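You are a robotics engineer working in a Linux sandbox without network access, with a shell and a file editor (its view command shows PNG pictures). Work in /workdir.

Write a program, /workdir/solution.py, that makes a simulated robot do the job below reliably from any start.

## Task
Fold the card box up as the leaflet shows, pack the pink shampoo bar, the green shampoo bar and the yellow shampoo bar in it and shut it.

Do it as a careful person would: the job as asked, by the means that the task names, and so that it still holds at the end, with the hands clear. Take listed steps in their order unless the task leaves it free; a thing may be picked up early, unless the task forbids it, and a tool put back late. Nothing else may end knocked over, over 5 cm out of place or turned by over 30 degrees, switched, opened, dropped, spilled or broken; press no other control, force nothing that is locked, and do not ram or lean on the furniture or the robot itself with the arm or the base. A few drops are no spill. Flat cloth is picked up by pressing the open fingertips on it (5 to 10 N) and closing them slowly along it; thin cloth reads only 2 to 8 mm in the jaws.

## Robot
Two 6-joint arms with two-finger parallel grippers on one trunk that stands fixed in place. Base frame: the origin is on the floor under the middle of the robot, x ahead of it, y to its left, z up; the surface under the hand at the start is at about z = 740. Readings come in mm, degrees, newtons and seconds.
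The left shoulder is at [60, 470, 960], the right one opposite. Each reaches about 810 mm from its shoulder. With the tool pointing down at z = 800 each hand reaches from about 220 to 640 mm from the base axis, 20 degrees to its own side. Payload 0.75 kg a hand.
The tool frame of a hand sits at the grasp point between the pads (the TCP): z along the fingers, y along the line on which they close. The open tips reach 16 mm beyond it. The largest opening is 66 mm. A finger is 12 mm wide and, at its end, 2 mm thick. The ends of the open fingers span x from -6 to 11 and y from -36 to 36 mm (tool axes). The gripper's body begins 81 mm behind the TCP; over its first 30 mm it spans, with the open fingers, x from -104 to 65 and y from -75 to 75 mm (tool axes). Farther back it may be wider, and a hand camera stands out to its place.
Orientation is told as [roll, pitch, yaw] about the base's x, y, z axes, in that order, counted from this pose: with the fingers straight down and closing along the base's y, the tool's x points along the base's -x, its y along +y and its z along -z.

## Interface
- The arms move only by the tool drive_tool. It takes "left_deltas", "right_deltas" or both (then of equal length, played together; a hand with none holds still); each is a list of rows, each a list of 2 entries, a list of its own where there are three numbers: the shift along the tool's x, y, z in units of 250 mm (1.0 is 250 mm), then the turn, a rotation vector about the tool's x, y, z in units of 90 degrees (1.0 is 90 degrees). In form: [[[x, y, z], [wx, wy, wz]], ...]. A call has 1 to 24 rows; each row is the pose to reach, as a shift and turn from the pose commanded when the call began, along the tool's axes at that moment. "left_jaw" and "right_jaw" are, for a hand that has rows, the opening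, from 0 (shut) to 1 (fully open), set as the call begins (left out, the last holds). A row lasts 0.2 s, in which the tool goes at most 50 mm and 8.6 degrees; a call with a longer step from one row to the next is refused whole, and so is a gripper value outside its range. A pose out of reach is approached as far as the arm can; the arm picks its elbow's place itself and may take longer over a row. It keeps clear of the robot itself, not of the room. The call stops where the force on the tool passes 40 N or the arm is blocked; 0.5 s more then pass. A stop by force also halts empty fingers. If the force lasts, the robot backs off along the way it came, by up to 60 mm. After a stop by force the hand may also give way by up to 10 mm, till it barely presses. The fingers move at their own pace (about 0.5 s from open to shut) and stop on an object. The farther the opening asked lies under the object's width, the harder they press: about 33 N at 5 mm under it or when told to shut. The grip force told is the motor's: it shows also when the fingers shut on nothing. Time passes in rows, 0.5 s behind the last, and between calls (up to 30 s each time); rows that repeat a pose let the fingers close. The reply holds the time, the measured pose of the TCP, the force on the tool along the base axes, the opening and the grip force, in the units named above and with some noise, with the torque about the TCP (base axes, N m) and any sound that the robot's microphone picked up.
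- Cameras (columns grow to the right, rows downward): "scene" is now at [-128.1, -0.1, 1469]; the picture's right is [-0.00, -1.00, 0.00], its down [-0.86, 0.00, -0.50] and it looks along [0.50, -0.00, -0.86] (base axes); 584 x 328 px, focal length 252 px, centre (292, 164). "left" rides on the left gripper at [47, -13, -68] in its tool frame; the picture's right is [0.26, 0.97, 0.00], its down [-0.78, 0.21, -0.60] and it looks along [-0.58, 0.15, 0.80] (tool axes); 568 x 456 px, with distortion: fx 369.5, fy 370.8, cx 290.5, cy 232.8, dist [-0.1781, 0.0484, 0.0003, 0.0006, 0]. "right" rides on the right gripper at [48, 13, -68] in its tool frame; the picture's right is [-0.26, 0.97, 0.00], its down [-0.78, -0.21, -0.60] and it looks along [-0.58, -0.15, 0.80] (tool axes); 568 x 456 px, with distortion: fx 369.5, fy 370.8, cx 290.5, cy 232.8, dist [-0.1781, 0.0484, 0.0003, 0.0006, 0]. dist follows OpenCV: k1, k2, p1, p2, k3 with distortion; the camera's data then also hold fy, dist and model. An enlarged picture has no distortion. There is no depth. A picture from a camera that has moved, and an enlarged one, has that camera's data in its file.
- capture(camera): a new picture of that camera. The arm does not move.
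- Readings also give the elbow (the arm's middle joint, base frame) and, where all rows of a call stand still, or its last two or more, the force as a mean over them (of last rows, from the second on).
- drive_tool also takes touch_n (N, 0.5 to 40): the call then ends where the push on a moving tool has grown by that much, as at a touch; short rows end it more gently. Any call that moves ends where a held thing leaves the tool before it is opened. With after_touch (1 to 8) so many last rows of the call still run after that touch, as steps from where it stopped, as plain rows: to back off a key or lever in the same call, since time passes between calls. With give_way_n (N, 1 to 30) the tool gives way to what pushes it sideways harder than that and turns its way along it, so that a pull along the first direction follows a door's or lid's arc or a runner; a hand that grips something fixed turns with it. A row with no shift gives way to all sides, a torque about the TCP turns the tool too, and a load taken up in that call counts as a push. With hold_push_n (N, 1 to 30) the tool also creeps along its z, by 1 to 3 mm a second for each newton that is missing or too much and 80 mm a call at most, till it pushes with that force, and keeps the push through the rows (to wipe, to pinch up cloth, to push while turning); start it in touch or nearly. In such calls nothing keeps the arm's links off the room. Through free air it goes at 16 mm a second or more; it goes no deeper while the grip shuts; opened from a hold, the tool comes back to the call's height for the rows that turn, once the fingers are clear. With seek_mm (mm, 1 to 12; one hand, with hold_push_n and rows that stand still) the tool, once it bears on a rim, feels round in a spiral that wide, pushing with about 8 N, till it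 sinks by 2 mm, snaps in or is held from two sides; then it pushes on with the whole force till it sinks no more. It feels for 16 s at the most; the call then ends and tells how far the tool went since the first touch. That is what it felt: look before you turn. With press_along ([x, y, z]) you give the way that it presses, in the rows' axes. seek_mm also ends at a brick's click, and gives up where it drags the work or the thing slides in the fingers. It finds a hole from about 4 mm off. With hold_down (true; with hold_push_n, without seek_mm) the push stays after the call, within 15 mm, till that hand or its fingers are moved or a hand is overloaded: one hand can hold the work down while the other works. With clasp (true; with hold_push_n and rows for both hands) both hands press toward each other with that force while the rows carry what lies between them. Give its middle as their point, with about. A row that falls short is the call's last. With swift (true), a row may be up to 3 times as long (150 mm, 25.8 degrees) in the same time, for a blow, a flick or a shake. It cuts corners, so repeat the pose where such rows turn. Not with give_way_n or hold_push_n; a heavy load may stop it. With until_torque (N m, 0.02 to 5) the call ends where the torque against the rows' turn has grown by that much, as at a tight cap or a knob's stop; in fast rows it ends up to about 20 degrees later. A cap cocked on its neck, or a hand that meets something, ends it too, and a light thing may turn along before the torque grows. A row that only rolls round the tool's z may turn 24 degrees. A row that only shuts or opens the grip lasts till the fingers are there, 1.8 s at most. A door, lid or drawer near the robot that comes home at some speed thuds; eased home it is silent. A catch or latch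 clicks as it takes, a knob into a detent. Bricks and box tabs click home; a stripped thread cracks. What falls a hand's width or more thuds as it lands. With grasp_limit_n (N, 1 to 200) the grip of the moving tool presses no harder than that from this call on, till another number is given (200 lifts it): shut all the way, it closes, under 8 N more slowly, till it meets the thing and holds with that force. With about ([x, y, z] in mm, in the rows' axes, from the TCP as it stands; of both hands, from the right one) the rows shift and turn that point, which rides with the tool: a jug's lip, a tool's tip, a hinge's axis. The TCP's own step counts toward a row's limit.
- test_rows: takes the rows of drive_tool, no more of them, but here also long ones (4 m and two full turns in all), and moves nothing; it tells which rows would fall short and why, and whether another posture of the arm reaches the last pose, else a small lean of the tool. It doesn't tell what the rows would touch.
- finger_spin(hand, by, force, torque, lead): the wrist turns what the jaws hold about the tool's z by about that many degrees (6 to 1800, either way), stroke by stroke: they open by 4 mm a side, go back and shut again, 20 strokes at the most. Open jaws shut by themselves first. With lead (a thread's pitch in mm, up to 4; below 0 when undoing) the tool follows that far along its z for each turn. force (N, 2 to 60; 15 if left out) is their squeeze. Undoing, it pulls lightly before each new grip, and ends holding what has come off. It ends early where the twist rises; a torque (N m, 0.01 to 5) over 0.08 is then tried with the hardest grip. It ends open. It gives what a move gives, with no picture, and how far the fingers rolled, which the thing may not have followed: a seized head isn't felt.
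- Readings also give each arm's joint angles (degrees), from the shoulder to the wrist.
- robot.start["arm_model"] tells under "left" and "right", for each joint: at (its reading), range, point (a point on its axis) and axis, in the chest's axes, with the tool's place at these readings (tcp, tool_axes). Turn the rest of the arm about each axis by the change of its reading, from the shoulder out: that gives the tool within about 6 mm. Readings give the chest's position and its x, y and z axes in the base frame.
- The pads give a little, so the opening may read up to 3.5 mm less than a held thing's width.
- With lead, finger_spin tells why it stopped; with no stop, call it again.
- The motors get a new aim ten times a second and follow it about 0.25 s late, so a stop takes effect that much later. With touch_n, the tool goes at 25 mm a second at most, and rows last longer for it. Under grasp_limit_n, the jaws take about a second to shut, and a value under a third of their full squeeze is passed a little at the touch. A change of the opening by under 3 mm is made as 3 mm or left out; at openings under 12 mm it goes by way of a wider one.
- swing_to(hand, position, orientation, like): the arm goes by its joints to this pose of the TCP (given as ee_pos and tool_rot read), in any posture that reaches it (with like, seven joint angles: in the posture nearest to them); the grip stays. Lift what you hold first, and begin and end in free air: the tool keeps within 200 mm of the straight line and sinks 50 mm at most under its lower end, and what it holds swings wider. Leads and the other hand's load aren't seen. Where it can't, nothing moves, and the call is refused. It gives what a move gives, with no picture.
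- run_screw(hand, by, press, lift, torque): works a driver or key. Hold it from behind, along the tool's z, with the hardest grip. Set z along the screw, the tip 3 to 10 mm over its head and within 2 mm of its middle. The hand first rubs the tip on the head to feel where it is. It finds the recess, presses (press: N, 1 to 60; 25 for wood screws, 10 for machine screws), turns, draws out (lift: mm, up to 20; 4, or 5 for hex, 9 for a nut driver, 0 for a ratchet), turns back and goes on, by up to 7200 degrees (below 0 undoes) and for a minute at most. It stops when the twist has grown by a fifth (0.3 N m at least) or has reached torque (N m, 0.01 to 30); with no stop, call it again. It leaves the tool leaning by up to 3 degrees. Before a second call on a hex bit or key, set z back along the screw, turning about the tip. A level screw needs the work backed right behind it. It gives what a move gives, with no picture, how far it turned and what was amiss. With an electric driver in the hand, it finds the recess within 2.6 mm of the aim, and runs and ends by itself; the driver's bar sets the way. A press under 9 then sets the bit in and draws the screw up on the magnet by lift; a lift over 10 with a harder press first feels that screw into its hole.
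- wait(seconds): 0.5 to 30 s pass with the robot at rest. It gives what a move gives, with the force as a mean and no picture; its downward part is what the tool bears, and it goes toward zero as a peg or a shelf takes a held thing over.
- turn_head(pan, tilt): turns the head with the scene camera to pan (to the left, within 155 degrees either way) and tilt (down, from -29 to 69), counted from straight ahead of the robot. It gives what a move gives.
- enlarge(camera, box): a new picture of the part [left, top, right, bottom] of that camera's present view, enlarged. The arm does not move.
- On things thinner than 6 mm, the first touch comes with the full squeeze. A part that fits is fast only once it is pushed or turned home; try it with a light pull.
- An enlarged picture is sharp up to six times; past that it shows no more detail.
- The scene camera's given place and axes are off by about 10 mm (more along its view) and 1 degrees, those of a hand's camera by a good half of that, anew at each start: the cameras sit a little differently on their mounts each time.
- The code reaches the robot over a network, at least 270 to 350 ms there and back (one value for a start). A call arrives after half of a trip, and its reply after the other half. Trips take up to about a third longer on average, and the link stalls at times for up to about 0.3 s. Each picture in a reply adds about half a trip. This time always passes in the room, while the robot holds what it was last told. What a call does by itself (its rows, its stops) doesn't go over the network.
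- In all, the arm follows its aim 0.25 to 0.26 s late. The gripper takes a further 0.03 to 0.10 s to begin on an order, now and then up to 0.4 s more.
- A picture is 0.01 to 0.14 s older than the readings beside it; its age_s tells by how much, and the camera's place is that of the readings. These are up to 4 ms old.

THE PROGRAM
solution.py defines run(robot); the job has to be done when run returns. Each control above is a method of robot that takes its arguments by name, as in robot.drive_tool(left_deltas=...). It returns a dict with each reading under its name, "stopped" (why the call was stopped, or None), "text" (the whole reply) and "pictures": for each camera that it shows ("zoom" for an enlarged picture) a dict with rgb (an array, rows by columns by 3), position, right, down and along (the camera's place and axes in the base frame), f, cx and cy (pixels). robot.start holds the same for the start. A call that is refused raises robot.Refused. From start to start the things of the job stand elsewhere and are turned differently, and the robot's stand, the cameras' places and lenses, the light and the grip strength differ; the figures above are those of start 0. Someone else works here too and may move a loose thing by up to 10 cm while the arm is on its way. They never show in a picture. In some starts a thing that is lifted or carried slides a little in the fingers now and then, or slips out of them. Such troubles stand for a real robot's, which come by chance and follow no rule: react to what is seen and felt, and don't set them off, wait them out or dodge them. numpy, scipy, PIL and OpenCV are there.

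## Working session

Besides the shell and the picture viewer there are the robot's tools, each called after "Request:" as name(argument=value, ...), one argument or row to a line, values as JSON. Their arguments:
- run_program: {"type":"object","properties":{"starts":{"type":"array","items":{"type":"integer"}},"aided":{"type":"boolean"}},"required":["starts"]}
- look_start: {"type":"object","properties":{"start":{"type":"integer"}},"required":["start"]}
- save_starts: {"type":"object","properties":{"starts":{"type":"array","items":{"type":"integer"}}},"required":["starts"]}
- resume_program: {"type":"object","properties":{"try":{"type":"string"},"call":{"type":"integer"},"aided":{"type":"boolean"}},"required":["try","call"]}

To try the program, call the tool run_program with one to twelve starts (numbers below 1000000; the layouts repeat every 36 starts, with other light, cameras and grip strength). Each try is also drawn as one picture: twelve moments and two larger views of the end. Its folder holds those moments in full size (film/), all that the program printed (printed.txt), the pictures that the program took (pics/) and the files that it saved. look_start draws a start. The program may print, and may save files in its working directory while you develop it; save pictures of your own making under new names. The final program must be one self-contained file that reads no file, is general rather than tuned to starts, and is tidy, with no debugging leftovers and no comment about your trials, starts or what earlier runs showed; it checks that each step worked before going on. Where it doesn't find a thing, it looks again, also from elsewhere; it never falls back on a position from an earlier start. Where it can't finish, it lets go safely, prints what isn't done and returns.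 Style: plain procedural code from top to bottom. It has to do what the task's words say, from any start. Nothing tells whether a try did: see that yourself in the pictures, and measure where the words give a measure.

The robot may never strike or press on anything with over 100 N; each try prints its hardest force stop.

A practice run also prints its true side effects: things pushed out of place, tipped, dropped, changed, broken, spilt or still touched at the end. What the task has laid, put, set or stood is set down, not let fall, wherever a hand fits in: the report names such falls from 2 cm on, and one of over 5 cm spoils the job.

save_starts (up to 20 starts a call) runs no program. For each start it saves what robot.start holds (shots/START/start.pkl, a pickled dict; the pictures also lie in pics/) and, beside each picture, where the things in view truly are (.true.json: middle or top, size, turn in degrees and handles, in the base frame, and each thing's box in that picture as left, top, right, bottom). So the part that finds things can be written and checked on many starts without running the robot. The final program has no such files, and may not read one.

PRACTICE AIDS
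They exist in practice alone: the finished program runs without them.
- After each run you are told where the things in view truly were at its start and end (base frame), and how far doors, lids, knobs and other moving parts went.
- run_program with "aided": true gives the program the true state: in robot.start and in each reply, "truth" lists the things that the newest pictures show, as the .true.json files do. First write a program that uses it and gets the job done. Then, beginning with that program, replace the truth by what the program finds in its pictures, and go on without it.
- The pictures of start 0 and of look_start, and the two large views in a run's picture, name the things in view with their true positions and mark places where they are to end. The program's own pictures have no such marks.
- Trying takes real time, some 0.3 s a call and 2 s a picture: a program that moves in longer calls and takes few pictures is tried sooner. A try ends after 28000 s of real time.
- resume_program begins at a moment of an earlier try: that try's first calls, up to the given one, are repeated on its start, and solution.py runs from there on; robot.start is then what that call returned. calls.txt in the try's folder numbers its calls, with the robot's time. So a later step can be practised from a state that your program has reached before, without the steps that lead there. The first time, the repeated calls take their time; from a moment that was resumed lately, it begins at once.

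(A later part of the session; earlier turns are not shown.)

```bash
cd /workdir; cat src/4_fold.py
```

```text
# ---------------------------------------------------------------- working at a crease

def crease_at(hand, u, v, outward, facing=None):
    """A hand's way of working at a crease.  Its fingers close across the crease; the outer one is on
    the side of the panel that folds.  facing, if given, is the way that the tool's x should point."""
    crease = SimpleNamespace(hand=hand, origin=on_box(u, v, 0), out=along_box(*outward), side=1)
    x = tilted(crease, 0)[:, 0]
    wanted = along_box(*facing) if facing else SHOULDER[hand] - crease.origin
    if x @ wanted < 0:
        crease.side = -1
    return crease


def tilted(crease, tilt):
    """The tool's axes, tilted so that the fingers point outward."""
    return axes(crease.out * sin(tilt) - UP * cos(tilt), crease.side * crease.out)


def inner_tip(crease, x, z, tilt, opening):
    """The pose with the inner fingertip at x outward from the crease and z over the table."""
    return tips_at(crease.origin + crease.out * x + UP * z, tilted(crease, tilt), -crease.side, opening)


def outer_tip(crease, x, z, tilt, opening):
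    return tips_at(crease.origin + crease.out * x + UP * z, tilted(crease, tilt), crease.side, opening)


def tip_place(crease, which):
    """Where the inner (-1) or outer (1) fingertip is: outward from the crease, and over the table."""
    d = fingertip(crease.hand, which * crease.side) - crease.origin
    return vec(d @ crease.out, d[2])


def force(crease, outward, up):
    return crease.out * outward + UP * up


def turned(angle, x, z=0):
    """A point (x outward, z up) of a panel after the panel has turned about its crease."""
    return vec(x * cos(angle) - z * sin(angle), x * sin(angle) + z * cos(angle))


HINGE = vec(0, CARD / 2)


# ---------------------------------------------------------------- moving the box over the table

job = SimpleNamespace(near=0., far=0., obstacles=np.zeros((0, 3)), board_home=None, first_side=0, row=0)
WHOLE, BUILT = (-145, 145, -172, 290, 0), (-104, 104, -80, 290, 0)


def intrusion(p, yaw, room):
    """How deep the board, the bars or the far end of the free table reach into the room that a step
    needs: rectangles (u, u, v, v, height under which things do no harm)."""
    depth = max(0, corners(p, yaw)[:, 0].max() - job.far)
    u, v, z = ((job.obstacles - p) @ rot(UP * yaw)).T
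    for u0, u1, v0, v1, height in room:
        depth += np.min([u - u0, u1 - u, v - v0, v1 - v], axis=0)[z > height].max(initial=0)
    return depth


def carried(goal, p, yaw):
    """A pose at the box, were the box moved to another place."""
    R = rot(UP * (yaw - box.yaw))
    return p + R @ (goal[0] - box.p), R @ goal[1]


def choose_place(wish, poses, room, yaws):
    """The place nearest to a wish where the hands reach these poses and there is room, and its cost."""
    def cost(place):
        p, yaw = place
        stays = 25 * (p is box.p)
        return np.linalg.norm(p[:2] - wish) + 3 * abs(wrap(yaw - 180)) + 20 * intrusion(p, yaw, room) - stays

    def works(place):
        moved = [(hand, *carried(goal, *place)) for hand, goal in poses]
        tips = [p + R @ (0, side * OPEN / 2, TIP) for _, p, R in moved for side in (1, -1)]
        return (all(tip[0] > job.near or tip[2] > TABLE + 15 for tip in tips)
                and all(comfortable(*goal) for goal in moved))

    nearest = max(290, 10 * int(job.near / 10) + 50)
    places = [(vec(x, y, TABLE), yaw) for x in range(nearest, 490, 10) for y in range(-330, 0, 10) for yaw in yaws]
    costs = sorted((cost(place), k) for k, place in enumerate(places + [(box.p, box.yaw)]))
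    for value, k in costs:
        place = places[k] if k < len(places) else (box.p, box.yaw)
        if works(place):
            return value, place
    return np.inf, None


def lean_on(hand, point, toward, lean, push, facing=None):
    """Hold the card down with the shut fingers, which point down and along the box direction toward."""
    crease = crease_at(hand, *point, toward, facing)
    travel(hand, inner_tip(crease, 0, 75, lean, 0), jaw=0, grasp_limit_n=200)
    go(hand, inner_tip(crease, 0, 11, lean, 0))
    press(hand, inner_tip(crease, 0, CARD, lean, 0), push)


def drag(hand, start, by):
    """Slide a thing over the table under a light press at a point of its top."""
    def tip(at):
        outward = (at - SHOULDER[hand]) * (1, 1, 0)
        lean = np.clip(np.linalg.norm(outward) / 6 - 75, 0, 26 if hand == 'right' else 42)
        return tips_at(at, axes(unit(outward) * sin(lean) - UP * cos(lean), np.cross(UP, outward)))

    travel(hand, tip(start + 72 * UP), jaw=0, grasp_limit_n=200)
    go(hand, tip(start + 8 * UP))
    press(hand, tip(start), 7)
    drive(hand, [tip(at) for at in np.linspace(start, start + 1.05 * by, 6)[1:]], push=5 * unit(by) - 7 * UP,
          step=15, hold=1)
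    rise(hand, 90)


def shove(hand, start, by, down):
    """Push a thing along with both open fingertips, which lead the hand."""
    fingers = unit(by) * sin(28) - UP * cos(28)
    R = max((axes(fingers, side * np.cross(UP, by)) for side in (1, -1)),
            key=lambda R: min(leeway(hand, *tips_at(at, R)) for at in (start, start + by)))
    travel(hand, tips_at(start + 75 * UP, R), jaw=OPEN, grasp_limit_n=200)
    go(hand, tips_at(start + 8 * UP, R))
    press(hand, tips_at(start, R), down)
    go(hand, tips_at(start + by, R), push=4 * unit(by) - down * UP, step=8, hold=1)
    go(hand, tips_at(start + by - 12 * unit(by) + 8 * UP, R))
    rise(hand, 80)
    park(hand)


def side_pinch(s, v, facing, radius=28):
    crease, angle = crease_at('right', 96.5 * s, v, (s, 0), (0, facing)), box.angle['side', s]
    return inner_tip(crease, *HINGE + turned(angle, radius), angle - 90, 0)


def carry(p, yaw):
    """Take a raised side by its faces and slide the box to a place.  A half turn goes in two parts,
    with the lid passing on the robot's side."""
    turn = wrap(yaw - box.yaw - 80) + 80
    if turn > 110:
        carry((box.p + p) / 2, box.yaw + turn / 2)
        look()
        return carry(p, yaw)
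    ways = []
    for swerve, s, facing, v in itertools.product((0, 25), (1, -1), (1, -1), (30, -20)):
        hold, places = side_pinch(s, v, facing), []
        for share in np.linspace(0, 1, 11)[1:]:
            at, toward = box.p + (p - box.p) * share, box.yaw + turn * share
            over = max(0, corners(at, toward)[:, 0].max() - job.far - 10)
            places.append((at + vec(swerve * sin(180 * share) - over * (share < 1), 0, 0), toward))
        path = [carried((hold[0] + 2 * UP, hold[1]), *place) for place in places]
        if box.angle['side', s] > 60 and all(comfortable('right', *goal) for goal in [hold] + path):
            rolls = [inverse('right', *goal)[5] for goal in [hold] + path]
            if np.abs(rolls).max() < 170 and np.abs(np.diff(rolls)).max() < 90:
                ways.append((np.abs(rolls).mean() - v + 10 * swerve, side_pinch(s, v, facing, 85), hold, path))
    if not ways:
        raise Trouble('there is no way to move the box')
    _, hover, hold, path = min(ways, key=lambda way: way[0])
    travel('right', hover, jaw=36, grasp_limit_n=200)
    go('right', hold)
    grip('right', 0, 4)
    if not 1 < width('right') < 6:
        raise Trouble('the side was missed')
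    drive('right', path + [carried(hold, p, yaw)], step=20, turn=5, hold=1)
    box.p, box.yaw = p, yaw
    grip('right', 30, 2)
    rise('right', 70)


def bring(wish, poses, room):
    """Put the box where the next step can be done, unless it is there already."""
    handle = max((-1, 1), key=lambda s: box.angle['side', s] > 60)
    _, place = choose_place(wish, poses + [('right', side_pinch(handle, 30, 1))], room, range(160, 211, 10))
    if not place:
        raise Trouble('there is no place for the next step')
    if place[0] is not box.p:
        carry(*place)
        look()
        if np.linalg.norm(box.p - place[0]) > 20 or abs(wrap(box.yaw - place[1])) > 8:
            raise Trouble('the box did not come along')


# ---------------------------------------------------------------- folding a panel up with one hand
#
# The inner fingertip holds the card down beside the crease.  The outer pad is shut against the
# panel's edge, and the hand tilts about the inner tip, which lifts the edge by friction.  The card
# springs part of the way back, so it takes a few strokes; the last one shuts the fingers on the
# upright panel and bends it far enough over to stay square.

def depth_on_pad(length, inset, angle, tilt):
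    return length * sin(angle - tilt) - inset * sin(tilt) - CARD / 2 * cos(tilt)


def span(length, inset, angle, tilt):
    """The opening between an inner tip inset from the crease and the edge of a panel at this angle."""
    return (turned(angle - tilt, length, -CARD / 2)[0] + inset * cos(tilt) - CARD / 2 * sin(tilt)
            - .105 * max(0, depth_on_pad(length, inset, angle, tilt)))


def feel_level(crease, inset):
    """Stand the inner tip on the card and the outer one on the table.  Returns height and tilt."""
    hand, push = crease.hand, force(crease, 0, -19)
    go(hand, inner_tip(crease, -inset, 9, 2, OPEN))
    press(hand, inner_tip(crease, -inset, CARD, 2, OPEN), 19)
    card = tip_place(crease, -1)[1]
    go(hand, outer_tip(crease, OPEN - inset, card - 2.5, -4.5, OPEN), push=push, hold=1, turn=2.5)
    table = tip_place(crease, 1)[1]
    tilt = level = np.degrees((table - card) / OPEN) + .35
    for _ in range(3):
        go(hand, inner_tip(crease, -inset, card, tilt, OPEN), push=push, hold=1, turn=1.5)
        inner, outer = tip_place(crease, -1)[1], tip_place(crease, 1)[1]
        if -.1 < outer - table < .9 and inner - card < .3:
            break
        tilt += level - np.degrees((outer - inner) / OPEN)
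    return card, tilt


def stroke(crease, length, angle, top, curl):
    """One stroke on a panel that stands at this angle."""
    hand = crease.hand
    if angle < 6:
        inset = 56 - length
        travel(hand, inner_tip(crease, -inset, 70, 2, OPEN), jaw=OPEN, grasp_limit_n=200)
        z, level = feel_level(crease, inset)
        angle, top = 0, min(top, 29)
    else:
        inset, level = min(31, 62 - turned(angle, length, -CARD / 2)[0]), 1
        opening = min(OPEN, span(length, inset, angle, level) + 8)
        travel(hand, inner_tip(crease, -inset, 70, level, OPEN), jaw=OPEN, grasp_limit_n=200)
        go(hand, inner_tip(crease, -inset, 9, level, OPEN))
        if opening < OPEN:
            go(hand, inner_tip(crease, -inset, 9, level, opening), jaw=opening, hold=1)
        press(hand, inner_tip(crease, -inset, CARD, level, opening), 19)
        z = tip_place(crease, -1)[1]
    # An outer tip that bears on the table too hard does not slide to the edge: tilting eases it.
    for level in level + vec(0, .7, 1.4, 2.1):
        go(hand, inner_tip(crease, -inset, z, level, span(length, inset, angle, level)), jaw=0, grasp_limit_n=9,
           push=force(crease, -1.5, -19), hold=6, still=True)
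        if angle or width(hand) < 60.5:
            break
    inset = width(hand) - span(length, 0, angle, level)
    crease.origin = crease.origin + crease.out * (tip_place(crease, -1)[0] + inset)
    depth = max(1, depth_on_pad(length, inset, angle, level))

    def lifted(tilt):
        return np.degrees(np.arcsin(min(1, (depth + inset * sin(tilt) + CARD / 2 * cos(tilt)) / length)))

    def opening_at(tilt):
        return span(length, inset, tilt + min(62, lifted(tilt)), tilt) - tilt / 20

    drive(hand, [inner_tip(crease, -inset, z, tilt, opening_at(tilt)) for tilt in np.linspace(level, top, 15)[1:]],
          jaw=opening_at(top) - 7, push=force(crease, -3, -19), hold=1)
    opening = width(hand)
    if curl and angle > 35 and (lifted(top) > 55 or opening < opening_at(top) - 6):
        while opening > curl + 1 and width(hand) < opening + 4:
            opening = max(curl, opening - 6)
            go(hand, inner_tip(crease, -inset, z, top, opening + 1), jaw=opening - 2, grasp_limit_n=22,
               push=force(crease, -5, -17), hold=1, still=True)
    call('wait', seconds=3)
    first = min(OPEN, width(hand) + 4)
    for opening in np.linspace(first, OPEN, int((OPEN - first + 7.5) / 8) + 1):
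        go(hand, inner_tip(crease, -inset, z, top, opening), jaw=opening, push=force(crease, 0, -9), still=True)
    drive(hand, [inner_tip(crease, -inset, 30, top, OPEN), inner_tip(crease, 8 - inset, 70, 0, OPEN)])


def stroke_poses(u, v, outward, length, top):
    """The poses of a stroke that ask most of the right arm."""
    crease = crease_at('right', u, v, outward)
    return ([('right', inner_tip(crease, length - 54, CARD, -5, OPEN))]
            + [('right', inner_tip(crease, -31, CARD, top - less, 30)) for less in (0, 8, 16)])


def look_at_crease(u, v, outward):
    R = tilted(crease_at('right', u, v, outward), 0)
    look(*[((u + outward[0] * x, v + outward[1] * x, 15), rot(UP * turn) @ R) for x, turn in ((10, 0), (30, 20))])


def fold_up(name, u, v, outward, length, target, top, curl):
    """Stroke a panel until it stands at the target angle, or nearly so after several full strokes."""
    full = 0
    for strokes in itertools.count():
        angle = box.angle[name]
        if angle >= target - 1.5 * full:
            return
        if strokes == 12:
            raise Trouble(f'the panel stays at {angle:.0f} degrees')
        full += angle > target - 10
        expect(sweep(name, max(-2, angle - 16), min(108, angle + 70)))
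        for ear in hanging_on([name]) - {name}:
            if angle > 30:
                expect(sweep(ear, -14, 0))
        stroke(crease_at('right', u, v, outward), length, angle, top, curl)
        look_at_crease(u, v, outward)


def side_poses(s):
    return stroke_poses(96.5 * s, 0, (s, 0), 45, 42)


def raise_side(s):
    fold_up(('side', s), 96.5 * s, 0, (s, 0), 45, 86.5, 42, 5)


def raise_first_side():
    """Slide the blank to where one of its sides can be raised, and raise that."""
    look()
    plans = []
    for s in (1, -1):
        cost, place = choose_place((340, -200), side_poses(s), [WHOLE], [box.yaw])
        plans.append((cost + 50 * (along_box(s, 0)[0] < 0) - 3 * box.angle['side', s], s, place))
    _, job.first_side, place = min(plans, key=lambda plan: plan[0])
    if not place:
        raise Trouble('there is no place to begin')
    if place[0] is not box.p:
        drag('right', on_box(0, 20, CARD), place[0] - box.p)
        box.p = place[0]
        look()
    raise_side(job.first_side)


def raise_other_side():
    """With the first side as a handle, turn the blank square for the other."""
    look()
    bring((375, -215), side_poses(-job.first_side), [WHOLE])
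    raise_side(-job.first_side)


# ---------------------------------------------------------------- the four ears

EARS = [('back ear', -1), ('front ear', -1), ('back ear', 1), ('front ear', 1)]
EAR_GOAL = {'back ear': 90, 'front ear': 88.5}


def ear_pose(ear, angle, height, flip):
    """The pose that pinches an ear by its faces, from above, when it stands at this angle."""
    s, end = ear[1], 1 if ear[0] == 'back ear' else -1
    up = along_box(s * cos(89), 0, sin(89))
    out = along_box(0, end) * cos(angle) + along_box(-s * sin(89), 0, cos(89)) * sin(angle)
    at = on_box(96.5 * s, 68.2 * end, CARD / 2) + up * height + out * 38
    return tips_at(at, axes(-up, np.cross(-up, flip * out)))


def turn_ear(ear, farthest):
    """Pinch an ear, turn it well past square, and let it go where it is to stand."""
    def room(flip):
        poses = [ear_pose(ear, angle, 37, flip) for angle in np.linspace(-10, 168, 16)]
        least = min(leeway('right', *goal) for goal in poses)
        smooth = least > 0 and np.abs(np.diff([inverse('right', *goal) for goal in poses], axis=0)).max() < 40
        return min(12, least) + flip / 10 if smooth else -99

    flip, start, goal = max((1, -1), key=room), box.angle[ear], EAR_GOAL[ear[0]]
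    expect(sweep(ear, start - 16, 104))
    travel('right', ear_pose(ear, start, 78, flip), jaw=44, grasp_limit_n=200)
    go('right', ear_pose(ear, start, 37, flip))
    grip('right', 0, 4)
    if width('right') > 1:
        for a, b, rest in ((start, farthest, 15), (farthest, goal, 0)):
            arc = np.linspace(a, b, int(abs(b - a) / 7) + 2)[1:]
            drive('right', [ear_pose(ear, angle, 37, flip) for angle in arc], turn=8, hold=rest)
        box.angle[ear] = goal
        expect(sweep(ear, 56, 104))
    grip('right', 20, 2)
    rise('right', 50)


def fold_ears():
    """The left hand holds the blank down while the right one turns the ears in."""
    look()
    holder = inner_tip(crease_at('left', -10, -155, (0, 1)), 0, CARD, 32, 0)
    poses = [('right', ear_pose(ear, angle, 37, 1)) for ear in EARS for angle in (0, 80, 160)]
    bring((372, -215), poses + [('left', holder)], [WHOLE, (-45, 25, -205, -150, 12)])
    lean_on('left', (-10, -155), (0, 1), 32, 14, (1, 0))
    farthest = {ear: 161 if ear[0] == 'back ear' else 156 for ear in EARS}
    for _ in range(4):
        amiss = [ear for ear in EARS if abs(box.angle[ear] - EAR_GOAL[ear[0]]) > 3.5]
        if not amiss:
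            rise('left', 80)
            park('left')
            return
        for ear in amiss:
            short = EAR_GOAL[ear[0]] - box.angle[ear]
            if 0 < short < 20:
                farthest[ear] = min(170, farthest[ear] + 1.7 * short)
            turn_ear(ear, farthest[ear] if short > 0 else 70 + 2 * short)
        look()
    raise Trouble('the ears do not stand square')
```

```bash
cd /workdir; cat src/5_front.py src/7_run.py
```

```text
# ---------------------------------------------------------------- the front wall and its roll-over

ROLLED = dict(front=89, top=82, inner=97)


def hook_angle():
    return box.angle['top'] + box.angle['inner']


def scoop(crease, angle, radius, tilt, opening, push):
    """The outer fingertip under a panel at this angle, pushing it on."""
    return (*outer_tip(crease, *HINGE + turned(angle, radius, -CARD / 2), tilt, opening),
            force(crease, *turned(angle, 0, push)))


def bend_hook():
    """Bend the inner wall up against the front wall, so that it will fold inward later."""
    def left_crease():
        return crease_at('left', 25, -118, (0, -1), (1, 0))

    look()
    poses = [('left', outer_tip(left_crease(), x, z, -42, 26)) for x, z in ((60, 4), (-10, 45))]
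    room = [WHOLE, (-30, 70, -190, -150, 0), (-50, 100, -240, -150, 12)]
    bring((372, -215), stroke_poses(0, -120, (0, -1), 45, 30) + poses, room)
    for _ in range(7):
        if hook_angle() > 8.5:
            break
        expect(sweep('top', -2, 50))
        stroke(crease_at('right', 0, -120, (0, -1)), 45, hook_angle(), 30, 0)
        look_at_crease(0, -120, (0, -1))
    else:
        raise Trouble('the inner wall does not lift')
    if hook_angle() < 55:
        lean_on('right', (-15, -94), (0, -1), 38, 15)
        seen_from_hand('left', (25, -120, 10), tilted(left_crease(), -42))
        crease = left_crease()
        expect(sweep('top', 0, 96))
        travel('left', outer_tip(crease, 60, 70, -42, 26), jaw=26, grasp_limit_n=200)
        drive('left', [outer_tip(crease, x, 4, -42, 26) for x in (60, 36)])
        drive('left', [scoop(crease, angle, 36, -42, 26, 6) for angle in np.linspace(12, 128, 13)], hold=16)
        drive('left', [outer_tip(crease, x, z, -42, 26) for x, z in ((-10, 45), (20, 55), (60, 70))])
        park('left')
        rise('right', 70)
        look_at_crease(0, -120, (0, -1))
    if hook_angle() < 55:
        raise Trouble('the inner wall does not stay bent')


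def hook_pinch(crease, wall, hook, radius=24):
    """The pose that pinches the bent inner wall, which points this way, with the front wall at an angle."""
    return inner_tip(crease, *HINGE + turned(wall, 45.1) + turned(hook, radius), hook - 90, 0)


def stand_front_wall(crease):
    """Get a fingertip under the front wall and push it upright.  Returns the push that this takes."""
    wall, hook = box.angle['front'], hook_angle()
    if wall < 11:
        travel('left', hook_pinch(crease, wall, wall + hook, 85), jaw=34, grasp_limit_n=200)
        go('left', hook_pinch(crease, wall, wall + hook))
        grip('left', 0, 4)
        drive('left', [hook_pinch(crease, a, hook + 30 * a / 45) for a in np.linspace(0, 45, 8)[1:]],
              push=4 * UP, hold=15)
        go('left', hook_pinch(crease, 20, hook + 15))
        grip('left', OPEN)
        wall = 13
    else:
        travel('left', outer_tip(crease, 62, 90, -20, OPEN), jaw=OPEN, grasp_limit_n=200)
    x, z = np.maximum(HINGE + turned(wall - 12, 36), 5)
    drive('left', [outer_tip(crease, 62, z + 20, -20, OPEN), outer_tip(crease, 54, z, -38, OPEN),
                   outer_tip(crease, x, z, -38, OPEN)])
    drive('left', [scoop(crease, a, 33, -38, OPEN, 6) for a in np.linspace(wall + 5, 90, 10)], hold=1)
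    push = 6
    for _ in range(3):
        short = tip_place(crease, 1)[0] - CARD / 2
        if short < 1:
            break
        push = min(14, push + max(1.5, .8 * short))
        go('left', outer_tip(crease, 1.5, 34.5, -38, OPEN), push=force(crease, -push, 0), still=True, hold=1)
    return push


def roll_over(crease, push):
    """With the outer tip against the upright wall, fold the inner wall down with the inner tip and
    squeeze the two together, rocking the hand until the tabs are in their slots."""
    go('left', outer_tip(crease, 1.5, 34, -50, OPEN), push=force(crease, -push, 0))
    go('left', outer_tip(crease, 1.5, 34, -50, 48), push=force(crease, -push, 0), jaw=48, hold=1)
    for bend, z, inward, down in ((80, 32, .8 * push, 2), (95, 31, .6 * push, 4), (110, 29, 3, 7)):
        flat = 6.8 * (bend > 90)
        gap = vec(1.5, z) - (-flat, 46.6) - turned(90 + bend, 37 - flat, -CARD / 2)
        opening = np.hypot(*gap)
        go('left', outer_tip(crease, 1.5, z, heading(gap), opening), push=force(crease, -inward, -down),
           jaw=opening, hold=1, turn=4)
    go('left', outer_tip(crease, 1.5, 26, -2, opening), push=force(crease, -2, -12), hold=1, turn=4)
    closing = ((24, 0, 35), (21, 2, 31), (18, 3, 27), (16, 4, 23), (14, 5, 20))
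    drive('left', [outer_tip(crease, 1.5, *step) for step in closing], jaw=0, grasp_limit_n=7, push=-12 * UP, hold=4)
    for _ in range(3):
        if rig.clicks >= 2:
            break
        z = tip_place(crease, 1)[1]
        go('left', outer_tip(crease, 1.5, z, 5, min(18, width('left'))), jaw=0, grasp_limit_n=200, push=-6 * UP, hold=3)
        for _ in range(4):
            opening = max(10, width('left') - 5)
            go('left', outer_tip(crease, 1.5, z, -9, opening), turn=3, hold=1)
            go('left', outer_tip(crease, 1.5, z, 6, opening), turn=3, hold=1, push=-4 * UP)
            if width('left') < 11:
                break
        if rig.clicks < 2:
            opening = width('left') + 6
            go('left', outer_tip(crease, 3, 3, 5, opening), jaw=opening, push=-6 * UP, hold=2)
    for x, opening in ((6, 22), (15, 50)):
        go('left', outer_tip(crease, x, 18, 6 - opening / 12, opening), jaw=opening, hold=1)
    go('left', outer_tip(crease, 15, 80, -10, 50))


def front_is_rolled():
    if rig.clicks >= 2:
        expect([ROLLED])
    look()
    return rig.clicks >= 2 and box.angle['front'] > 83 and hook_angle() > 165


def roll_front():
    """The right hand holds the base while the left one stands the front wall up and rolls it over."""
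    def left_crease():
        return crease_at('left', 15, -71.5, (0, -1), (1, 0))

    if front_is_rolled():
        return
    poses = [('left', outer_tip(left_crease(), *step)) for step in ((1.5, 6, 6, 22), (54, 5, -38, OPEN))]
    poses.append(('right', inner_tip(crease_at('right', -15, 40, (0, -1)), 0, CARD, 30, 0)))
    room = [(-102, 102, -128, 290, 0), (-102, 102, -140, 0, 12), (-15, 45, -138, 0, 0), (-20, 50, -182, 0, 12)]
    bring((350, -95), poses, room)
    lean_on('right', (-15, 40), (0, -1), 30, 16)
    seen_from_hand('left', (15, -100, 20), tilted(left_crease(), -20))
    crease = left_crease()
    expect([dict(front=wall, top=top, inner=inner) for wall in range(0, 85, 4)
            for top, inner in ((65, 3), (80, 10), (85, 35), (85, 65))] + [ROLLED])
    roll_over(crease, stand_front_wall(crease))
    park('left')
    rise('right', 90)
    if not front_is_rolled():
        raise Trouble('the tabs are not in their slots')


# ---------------------------------------------------------------- wings, flap and back wall

def fold_wing(s):
    """With the lid still flat on the table, fold one of its wings square."""
    look()
    bring((390 + 20 * s, -115 + 25 * s), stroke_poses(92.3 * s, 196, (s, 0), 35.7, 36), [BUILT])
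    fold_up(('wing', s), 92.3 * s, 196, (s, 0), 35.7, 87, 36, 4)


def lift_flap():
    """Lift the flap just enough to take it by its faces; it has to keep its spring."""
    look()
    bring((385, -110), stroke_poses(0, 249.6, (0, 1), 36.7, 30), [BUILT])
    fold_up('flap', 0, 249.6, (0, 1), 36.7, 37, 30, 0)


def front_crease():
    return crease_at('left', 0, -68, (0, -1), (1, 0))


def lid_crease():
    return crease_at('right', 0, 71.5, (0, 1))


def pin_front(over):
    """Hold the box down by its front wall, with the left hand leaning out of the lid's way.  The tip
    stands on the wall, or reaches this far over it so that the finger bears with its back."""
    seen_from_hand('left', (0, -40, 30), tilted(front_crease(), -40))
    crease, z = front_crease(), 48 - over / 4
    travel('left', outer_tip(crease, 0, 110, -46, 9), jaw=9, grasp_limit_n=200)
    for _ in range(3):
        go('left', outer_tip(crease, -over, z + 7, -46, 9), step=15)
        press('left', outer_tip(crease, -over, z, -46, 9), 9)
        if tip_place(crease, 1)[1] > z - 4 - over / 4:
            return crease
        go('left', outer_tip(crease, 2 - over, z + 9, -46, 9))
        crease.origin = crease.origin - 2.5 * crease.out
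    raise Trouble('the top of the front wall was missed')


def unpin_front(crease, back):
    """Draw the left fingers back along their length, then well away from the box."""
    drive('left', [outer_tip(crease, x, z, -42, width('left')) for x, z in ((back, 49 + back), (80, 95))])


def flap_pinch(crease, back, flap, radius=22, lid=0):
    """The pose that pinches the flap, which points this way, with the back wall at an angle."""
    at = HINGE + turned(back, 45.1) + turned(back + lid, 133) + turned(flap, radius)
    return inner_tip(crease, *at, flap - 90, 0)


def behind_lid(crease, back, lid, push=2, radius=116, opening=OPEN, tilt=-42):
    """The outer fingertip on the outside of the lid, pushing it shut."""
    at = HINGE + turned(back, 45.1) + turned(back + lid, radius, -CARD / 2)
    return (*outer_tip(crease, *at, tilt, opening), force(crease, *turned(back + lid, 0, push)))


def astride_flap(crease, angle):
    """A straight way in behind a lid at this angle for the open fingers, one on either side of the flap."""
    p, R, _ = behind_lid(crease, angle - 12, 0)
    return [(p - 95 * R[:, 2], R), (p, R)]


def packing_poses():
    """The poses of packing and shutting that ask most of the arms."""
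    poses = [('left', bar_pose(u - 8, lean, height)) for u, lean in zip(SLOTS, (12, 26, 32)) for height in (0, 60)]
    return poses + [('left', outer_tip(front_crease(), 0, 48, -29, 9)),
                    ('right', behind_lid(lid_crease(), 90, 80, 0, 80, 0, -46)[:2])]


def bring_to_pack(*more):
    bring((max(330, job.near + 70), -60), packing_poses() + list(more), [BUILT, (-40, 40, -100, 0, 12)])


def keep_in_reach():
    """Look at the built box, and fetch it back if it has been pushed too far."""
    look()
    if min(leeway(hand, *goal) for hand, goal in packing_poses()) < 0:
        bring_to_pack()


def raise_back_wall():
    """Bend the flap, lift the lid by it and push the back wall upright.  It springs half way back,
    which leaves the box open for packing."""
    look()
    bring_to_pack(('right', flap_pinch(lid_crease(), 0, 40)), ('right', flap_pinch(lid_crease(), 66, 133)))
    back, lid = box.angle['back'], box.angle['lid']
    if back > 33:
        return
    pin, crease, flap = pin_front(15), lid_crease(), back + lid + box.angle['flap']
    expect([dict(back=a, lid=b, flap=c) for a in range(0, 60, 2) for b in (0, 28) for c in (50, 61)])
    travel('right', flap_pinch(crease, back, flap, 80, lid), jaw=34, grasp_limit_n=200)
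    go('right', flap_pinch(crease, back, flap, lid=lid))
    grip('right', 0, 4)
    if width('right') < 1:
        raise Trouble('the flap was missed')
    drive('right', [flap_pinch(crease, back, a) for a in np.linspace(flap, min(133, back + 122), 9)[1:]], hold=8)
    go('right', flap_pinch(crease, back, back + 90))
    drive('right', [flap_pinch(crease, a, 67 + a) for a in np.linspace(back, 66, 9)], hold=10)
    drive('right', [flap_pinch(crease, a, 67 + a) for a in (52, 34)])
    grip('right', OPEN)
    rise('right', 45)
    upright = [behind_lid(crease, a, 10) for a in range(30, 91, 10)] + [behind_lid(crease, 90, 15)]
    drive('right', astride_flap(crease, 28) + upright, hold=10)
    drive('right', [behind_lid(crease, a, 5) for a in range(80, 29, -10)] + astride_flap(crease, 37)[::-1])
    rise('left', 8)
    unpin_front(pin, 8)
    park('left')
    look()
    if box.angle['back'] < 24:
        raise Trouble('the back wall did not rise')


# ---------------------------------------------------------------- shutting the lid

SHUT = dict(back=87.5, lid=94, flap=85)


def lid_angle(crease):
    """The lid's angle, from the place of the fingertip that bears on it."""
    return heading(tip_place(crease, 1) - (0, 46.6)) % 360 - 90


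def is_shut():
    """A lid that is not down leaves a bar in sight, or else hides the edge of the far side."""
    box.angle.update(SHUT)
    picture = scene_picture(corners(box.p, box.yaw), 30)
    places = [search(picture, rig.scene_pose, 30, [box.yaw + turn]) for turn in range(-9, 10, 3)]
    fits = [refine(picture, rig.scene_pose, *place, box.angle, spread((8, 8, 3), creases=1.5))
            for place in places + [(box.p, box.yaw)]]
    bars = [find_bar(picture, rig.scene_pose, colour) for colour in COLOURS]
    far = MARKS.panel == NAMES.index(('side', -1))
    return not any(bars) and any(fit.quality > .75 and far[fit.matched].sum() > .7 * far[fit.shown].sum()
                                 for fit in filter(None, fits))


def bring_lid_over(crease, back, lid):
    """Push back wall and lid up until the flap has come out from between the fingers, and on with
    them shut.  A lid that leans over the box already is pushed low down, to stand the wall up first."""
    if back + lid < 75:
        hover, start = astride_flap(crease, np.clip(back + lid, 30, 38))
        travel('right', hover, jaw=OPEN, grasp_limit_n=200)
        path = [(a, 10, 2, 116) for a in range(30, 91, 12)] + [(90, 20, 2, 116), (90, 30, 2, 108), (90, 40, 2, 92)]
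        drive('right', [start] + [behind_lid(crease, *step) for step in path], hold=1)
        drive('right', [behind_lid(crease, 90, 40, 2, 88, opening, -46) for opening in (44, 22, 0)], jaw=0, hold=1)
    else:
        p, R, _ = behind_lid(crease, back, lid - 10, 0, 35, 0, -46)
        travel('right', (p - 80 * R[:, 2], R), jaw=0, grasp_limit_n=200)
        drive('right', [behind_lid(crease, a, 45, 3, 35, 0, -46) for a in np.linspace(back - 10, 90, 6)], hold=1)
    drive('right', [behind_lid(crease, 90, a, 2, 80, 0, -46) for a in (50, 57, 63)], hold=1)


def push_lid(crease, angle, push):
    """Push the lid toward an angle, but no harder than a few degrees of lead allow."""
    go('right', behind_lid(crease, 90, min(angle, lid_angle(crease) + 8), push, 80, 0, -46), hold=1)


def lift_off_front(pin, crease):
    """Lift the left fingertip off the front wall.  If it has dug into the card, so that the box holds
    it back, lever it out against the lid's edge, or wedge it out by pressing the lid home."""
    for opening in (9, 9, 0, 0, 0, 0):
        x, z = tip_place(pin, 1)
        go('left', outer_tip(pin, x + 10, z + 15, -43, width('left')), hold=1)
        if tip_place(pin, 1)[1] > z + 10:
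            return
        go('left', outer_tip(pin, x, z, -43, opening), jaw=opening, push=-2 * UP, hold=2)
        push_lid(crease, 89, 6)
        go('left', outer_tip(pin, x, z, -27, opening), push=-2 * UP, hold=1)
    raise Trouble('the left fingertip sticks in the front wall')


def tuck_flap(pin, crease):
    """The left hand, which holds the front wall, turns the flap in behind it with its upper finger
    and then makes way for the lid.  It leaves only when the right hand holds the box by the lid."""
    drive('left', [outer_tip(pin, 0, 48, -tilt, 9) for tilt in (40, 34, 29)], push=force(pin, -4, -10))
    for tilt, lid in ((31, 68), (33, 74), (38, 77), (43, 80)):
        go('left', outer_tip(pin, 0, 48, -tilt, 15), jaw=15, push=force(pin, -3.5, -7.5), hold=1)
        push_lid(crease, lid, 4)
    if lid_angle(crease) < 70:
        raise Trouble('the flap does not go in')
    lift_off_front(pin, crease)
    for _ in range(2):
        push_lid(crease, 89, 6)
    unpin_front(pin, 24)


def shut_lid():
    """The right hand brings the lid over and presses it home, while the left one tucks the flap in."""
    if 'lid' in doubted() and is_shut():
        return
    keep_in_reach()
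    pin, crease = pin_front(0), lid_crease()
    expect([dict(back=back, lid=lid, flap=68) for back in range(30, 91, 6) for lid in range(0, 85, 6)])
    bring_lid_over(crease, box.angle['back'], box.angle['lid'])
    tuck_flap(pin, crease)
    park('left')
    if lid_angle(crease) > 75:
        go('right', behind_lid(crease, 90, 90, 6, 80, 0, -46), hold=15)
    for by in (10, 30, 80):
        rise('right', by)
    park('right')
    call('wait', seconds=5)
    if not is_shut():
        raise Trouble('the lid does not stay shut')


# ---------------------------------------------------------------- the job

def get_ready():
    for hand in HANDS:
        settle(hand)
        park(hand)
    calibrate()
    x = corners(box.p, box.yaw)[:, 0]
    job.near, job.far = x.min(), max(512, x.max() + 12)


def let_go():
    """Open both hands and draw them back, first the one that moved last while the other still holds."""
    for hand in sorted(HANDS, key=lambda hand: hand != rig.last):
        for _ in range(3):
            try:
                p, R = pose(hand)
                if p[2] < TABLE + 220:
                    go(hand, (p, R), jaw=min(OPEN, width(hand) + 14), hold=2)
                    go(hand, (p - 35 * R[:, 2], R))
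                    go(hand, (p - 35 * R[:, 2] + 50 * UP, R), jaw=OPEN, hold=2)
                settle(hand)
                park(hand)
                break
            except Trouble:
                restart(hand, read_pose(hand))


STEPS = [('find the box', get_ready),
         ('find the bars and make room', make_room),
         ('raise one side', raise_first_side),
         ('raise the other side', raise_other_side),
         ('fold the ears in', fold_ears),
         ('bend the inner wall', bend_hook),
         ('roll the front wall over', roll_front),
         ('fold the far wing', lambda: fold_wing(-1)),
         ('fold the near wing', lambda: fold_wing(1)),
         ('lift the flap', lift_flap),
         ('raise the back wall', raise_back_wall),
         ('pack the bars', pack_bars),
         ('shut the lid', shut_lid),
         ('put the board back', return_board)]


def run(robot):
    warnings.filterwarnings('ignore', 'Gimbal lock')
    rig.robot, rig.reading = robot, dict(robot.start)
    for k, (what, step) in enumerate(STEPS):
        for _ in range(4):
            try:
                step()
                break
            except Trouble as trouble:
                print(f'Trying to {what}: {trouble}.')
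                let_go()
        else:
            print('Not done: ' + ', '.join(what for what, _ in STEPS[k:]) + '.')
            return
    print('The box is folded, packed and shut.')
```

```bash
cd /workdir; cat src/dev.py; cat dbg.py; ls runs | tail -40; ls shots | wc -l
```

```text
# ================= development only
import pickle, copy, base64, zlib, traceback
np.set_printoptions(precision=1,suppress=True,linewidth=200)
D=SimpleNamespace(n=0,log=[],T={},fresh={},bars=[],out=[],cheat=False,resume=None,last=99,tries=3)
TN={'front':'front wall','top':'wall top','inner':'inner wall','back':'back wall','lid':'lid','flap':'lid flap'}
SN={'front':'F','top':'T','inner':'I','back':'B','lid':'L','flap':'P'}
for _s,_n in ((1,'right'),(-1,'left')):
    TN.update({('side',_s):_n+' side',('wing',_s):_n+' lid wing',('front ear',_s):_n+' front ear',('back ear',_s):_n+' back ear'})
    SN.update({(k,_s):v+'+-'[_s<0] for k,v in (('side','s'),('wing','w'),('front ear','f'),('back ear','b'))})
def dp(*a): D.out.append('%3d %4.0fs '%(D.n,rig.reading.get('t',0))+' '.join(('%.1f'%x if isinstance(x,float) else str(x)) for x in a))
def _truth(r):
    if r.get('truth'):
        D.fresh={t['name'].replace('card box ',''):t for t in r['truth']}; D.T.update(D.fresh)
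        D.bars=[t for t in r['truth'] if t['name']=='shampoo bar']
def _state(): return copy.deepcopy(dict(box=vars(box),arms={h:vars(a) for h,a in arms.items()},scene_pose=rig.scene_pose,job=vars(job),rig={k:v for k,v in vars(rig).items() if k not in('robot','reading','scene')},
    scene=rig.scene and {k:(v.shape if k=='rgb' else v) for k,v in rig.scene.items()}))
def _reading(): return {k:v for k,v in rig.reading.items() if k not in('pictures','text','truth','arm_model')}
_call=call
def call(control,**a):
    D.n+=1
    try: r=_call(control,**a)
    except Trouble as e:
        D.n-=1; dp('REFUSED',str(e)[:150]); raise
    _truth(r)
    if r.get('stopped'): dp('   STOP',r['stopped'][:110])
    for l in r['text'].splitlines():
        if 'heard' in l: dp('   SOUND',l[:80])
    if control in('capture','enlarge'):
        D.log.append(dict(kind='pic',n=D.n,cam=a['camera'] if control=='capture' else 'zoom',state=_state(),T=copy.deepcopy(D.T),fresh=list(D.fresh),bars=D.bars,reading=_reading()))
    return r
_drive=drive
def drive(hand,path,**k):
    _drive(hand,path,**k); a=arms[hand]
    fr=traceback.extract_stack(limit=6)[:-1]; who=next((f'{f.name}:{f.lineno}' for f in fr[::-1] if f.name not in('go','drive','grip','rise','press','travel','park')),'')
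    D.log.append(dict(kind='move',n=D.n,who=who,hand=hand,sent=a.sent,aim=a.aim,q=a.q,way=a.way,read=read_joints(hand),offset=a.offset,push=path[-1][2] if len(path[-1])>2 else k.get('push',NO_PUSH),w=width(hand),f=rig.reading[hand+'_finger_force'],F=rig.reading[hand+'_contact_force'],t=rig.reading['t'],now={n:t.get('now') for n,t in D.fresh.items() if 'now' in t},box=D.T.get('card box'),bars=D.bars,est=(box.p,box.yaw),jaw=k.get('jaw')))
def tnow(n): return D.fresh.get(TN[n],{}).get('now',np.nan)
_observe=observe
def observe(picture,*a):
    D.log[-1]['observe']=copy.deepcopy(a); doubted=[n for o in box.unsure for n in o]
    ok=_observe(picture,*a); b=D.T.get('card box'); left=[n for o in box.unsure for n in o]
    s='OBS %s %s'%(picture.get('hand','head'),'ok' if ok else 'FAIL')
    if b:
        e=(box.p-b['centre'])@rot(UP*box.yaw); s+=' %.0f %.0f %.1f at %d,%d,%d'%(e[0],e[1],wrap(box.yaw-b['yaw']),*b['centre'][:2],b['yaw']%360)
        for n in NAMES[1:]:
            t=tnow(n)
            if n in doubted or abs(t-box.angle[n])>4: s+=' %s %.0f/%.0f'%(SN[n],box.angle[n],t)+'?'*(n in left)
        if D.cheat:
            for n in NAMES[1:]:
                if abs(tnow(n)-box.angle[n])>6 and n not in left: box.angle[n]=tnow(n); s+=' CHEAT'+SN[n]
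            if ok and np.hypot(*e[:2])>12: box.p,box.yaw=vec(*b['centre'][:2],TABLE),b['yaw']; ok=True; s+=' CHEAT'
    else: s+=' at %d,%d,%d'%(*box.p[:2],box.yaw%360)+''.join(' %s %.0f'%(SN[n],box.angle[n])+'?'*(n in left) for n in doubted)
    dp(s); return ok
_find_bar=find_bar
def find_bar(picture,camera,colour,foot=None):
    D.log[-1].setdefault('find',[]).append((camera,colour,foot)); b=_find_bar(picture,camera,colour,foot)
    s='BAR %s %s'%(picture.get('hand','head'),colour)
    if b:
        s+=' at %d,%d,%d e%.1f'%(*b.p,b.error)
        if D.bars: t=min(D.bars,key=lambda t:np.linalg.norm(b.p-t['centre'])); s+=' off %s %.0f tilt %s'%((b.p+11*UP-t['centre']).round(),(b.yaw-t['yaw']+45)%90-45,t.get('tilt'))
    dp(s); return b
_cif=colour_in_fingers
def colour_in_fingers(view,colour):
    m=_cif(view,colour)
    if traceback.extract_stack(limit=2)[0].name=='check_hold': dp('HOLD %.2f of %d, now %d'%(m[D.seen].sum()/max(1,D.seen.sum()),D.seen.sum(),m.sum()))
    else: D.seen=m
    return m
def _mark(name):
    f=globals()[name]
    def g(*a,**k):
        dp('>',name,*[x for x in a if isinstance(x,(int,float,str)) or isinstance(x,tuple) and isinstance(x[0],str)]+[x for x in a if isinstance(x,np.ndarray) and x.shape==(3,)]); return f(*a,**k)
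    globals()[name]=g
for _n in 'shove drag carry turn_ear stand_front_wall roll_over pin_front take_bar place_bar put_back let_go'.split(): _mark(_n)
def _wrap(k,what,step):
    def g():
        D.log.append(dict(kind='step',k=k,n=D.n,state=_state(),reading=_reading(),T=copy.deepcopy(D.T))); dp('==== STEP',k,what)
        try: step()
        except Trouble as e:
            dp('TROUBLE',e,[f'{f.name}:{f.lineno}' for f in traceback.extract_tb(e.__traceback__)[1:]]); D.tries-=1
            if D.tries<=0: raise SystemExit
            raise
    return what,g
_run=run; _S=list(STEPS)
def run(robot):
    _truth(robot.start); first=0
    if D.resume:
        e=pickle.loads(zlib.decompress(base64.b64decode(D.resume))); st=e['state']; first,D.n=e['k'],e['n']
        vars(box).update(st['box']); vars(job).update(st['job']); vars(rig).update(st['rig'])
        rig.scene={k:(np.zeros(v,np.uint8) if k=='rgb' else v) for k,v in st['scene'].items()}
        for h in HANDS: vars(arms[h]).update(st['arms'][h])
        robot.start.update({k:v for k,v in e['reading'].items() if k not in robot.start}); D.T={**e['T'],**D.T}
    STEPS[:]=[_wrap(max(0,k-1),*s) for k,s in enumerate(STEPS) if first<=max(0,k-1)<=D.last]
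    try: _run(robot)
    except SystemExit: print('gave up (dev)')
    except Exception: dp(traceback.format_exc()[-900:]); print('EXCEPTION',traceback.format_exc()[-300:])
    finally:
        D.log.append(dict(kind='step',k=min(D.last,len(_S)-2)+1,n=D.n,state=_state(),reading=_reading(),T=copy.deepcopy(D.T)))
        dp('END',' '.join('%s %.0f'%(SN[n],D.T.get(TN[n],{}).get('now',np.nan)) for n in NAMES[1:]))
        pickle.dump(D.log,open('log.pkl','wb')); open('dbg.txt','w').write('\n'.join(D.out)+'\n')
"dbg.py RUN_start [from-step [to-step]]: compact log"
import sys,glob,re
for f in sorted(glob.glob(f'runs/{sys.argv[1]}*/dbg.txt')):
    lo,hi=(list(map(int,sys.argv[2:]))+[0,19][len(sys.argv)-2:]); k=-1; out=[]; print('#####',f[5:-8])
    for l in open(f):
        m=re.search(r'==== STEP (\d+)',l)
        if m: k=int(m[1])
        if not lo<=k<=hi: continue
        n=l[:3].strip(); t=l[10:].strip()
        if m: out.append('\n[%d@%s %s]'%(k,n,l[4:9].strip())); continue
        t=re.sub(r' at \d+,-?\d+,\d+(?= |$)','',t) if t.startswith('OBS') else t
        t=t.replace('OBS right','R').replace('OBS left','L').replace('OBS head','H').replace(' ok','').replace('stopped in ','').replace('; the commanded pose is now the measured one','').replace('the held thing left the tool','left').replace('> turn_ear ','').replace('the force on the tool passed its limit','force')
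        t=re.sub(r'\(the readings.*?(\)|$)','',t); t=re.sub(r' +',' ',t)
        out.append((n+':' if re.search(r'FAIL|CHEAT|STOP|TROUB|\?|REFUS',t) else '')+t+' |')
    print(*out)
096_start170
097_start170
098_start170
099_start30
100_start174
101_start177
102_start184
102_start186
102_start188
102_start189
102_start190
102_start194
102_start196
102_start198
102_start200
102_start201
102_start203
102_start204
103_start196
104_start196
105_start196
106_start196
107_start196
108_start174
109_start220
109_start221
109_start222
109_start223
109_start224
109_start225
109_start226
109_start227
109_start228
109_start229
109_start230
109_start231
110_start223
110_start226
110_start227
110_start228
36
```

```bash
cd /workdir; export OMP_NUM_THREADS=1 OPENBLAS_NUM_THREADS=1; nproc; ls runs/110_start223/pics | head -40; python3 dbg.py 110_start228 0 0; python3 dbg.py 110_start223 0 0; python3 dbg.py 110_start227 8 8; grep -n -E "turn_head|enlarge|capture" runs/110_start223/calls.txt | head -12 | cut -c1-200
```

```text
1
000_left.json
000_left.png
000_right.json
000_right.png
000_scene.json
000_scene.png
008_scene.json
008_scene.png
009_zoom.json
009_zoom.png
010_zoom.json
010_zoom.png
014_left.json
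014_left.png
017_left.json
017_left.png
019_left.json
019_left.png
021_left.json
021_left.png
024_left.json
024_left.png
026_left.json
026_left.png
029_left.json
029_left.png
032_left.json
032_left.png
034_left.json
034_left.png
037_left.json
037_left.png
039_left.json
039_left.png
046_right.json
046_right.png
048_right.json
048_right.png
050_right.json
050_right.png
##### 110_start228

[0@0 0s] 
[0@118 238s] BAR head pink at 528,231,740 e0.5 off [ 4. 1. -8.] -3 tilt 0 | BAR head green at 438,215,740 e0.6 off [ 3. 0. -8.] 0 tilt 0 | BAR head yellow at 349,200,740 e1.0 off [ 2. 1. -8.] -3 tilt 0 |
##### 110_start223

[0@0 0s] 
[0@60 118s] BAR head pink at 566,56,740 e1.2 off [ 6. -7. -8.] -2 tilt 0 | BAR head green at 565,143,740 e0.6 off [ 4. -10. -8.] 2 tilt 0 | BAR head yellow at 565,229,740 e1.9 off [ 4. -13. -8.] 0 tilt 0 |
##### 110_start227

[8@578 1369s] H 1 1 0.3 | > carry 180 [ 380. -110. 740.] | H 1 0 -0.0 | H 1 1 0.0 P 3/1 | H 1 1 -0.0 P 1/0 | H 1 1 0.0 P 3/1 | H 0 0 -0.1 P 7/2 | H 0 0 -0.1 P 8/2 | H 1 1 0.1 P 1/11 | H 0 0 0.1 P 6/30 | H 0 1 0.2 P 45/48 |
5:5 10.9 s turn_head
6:6 11.2 s capture
7:7 11.7 s enlarge
8:8 13.2 s enlarge
11:11 22.9 s capture
13:13 26.1 s capture
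15:15 28.4 s capture
17:17 30.5 s capture
19:19 33.6 s capture
21:21 36.0 s capture
23:23 40.1 s capture
25:25 45.4 s capture
```

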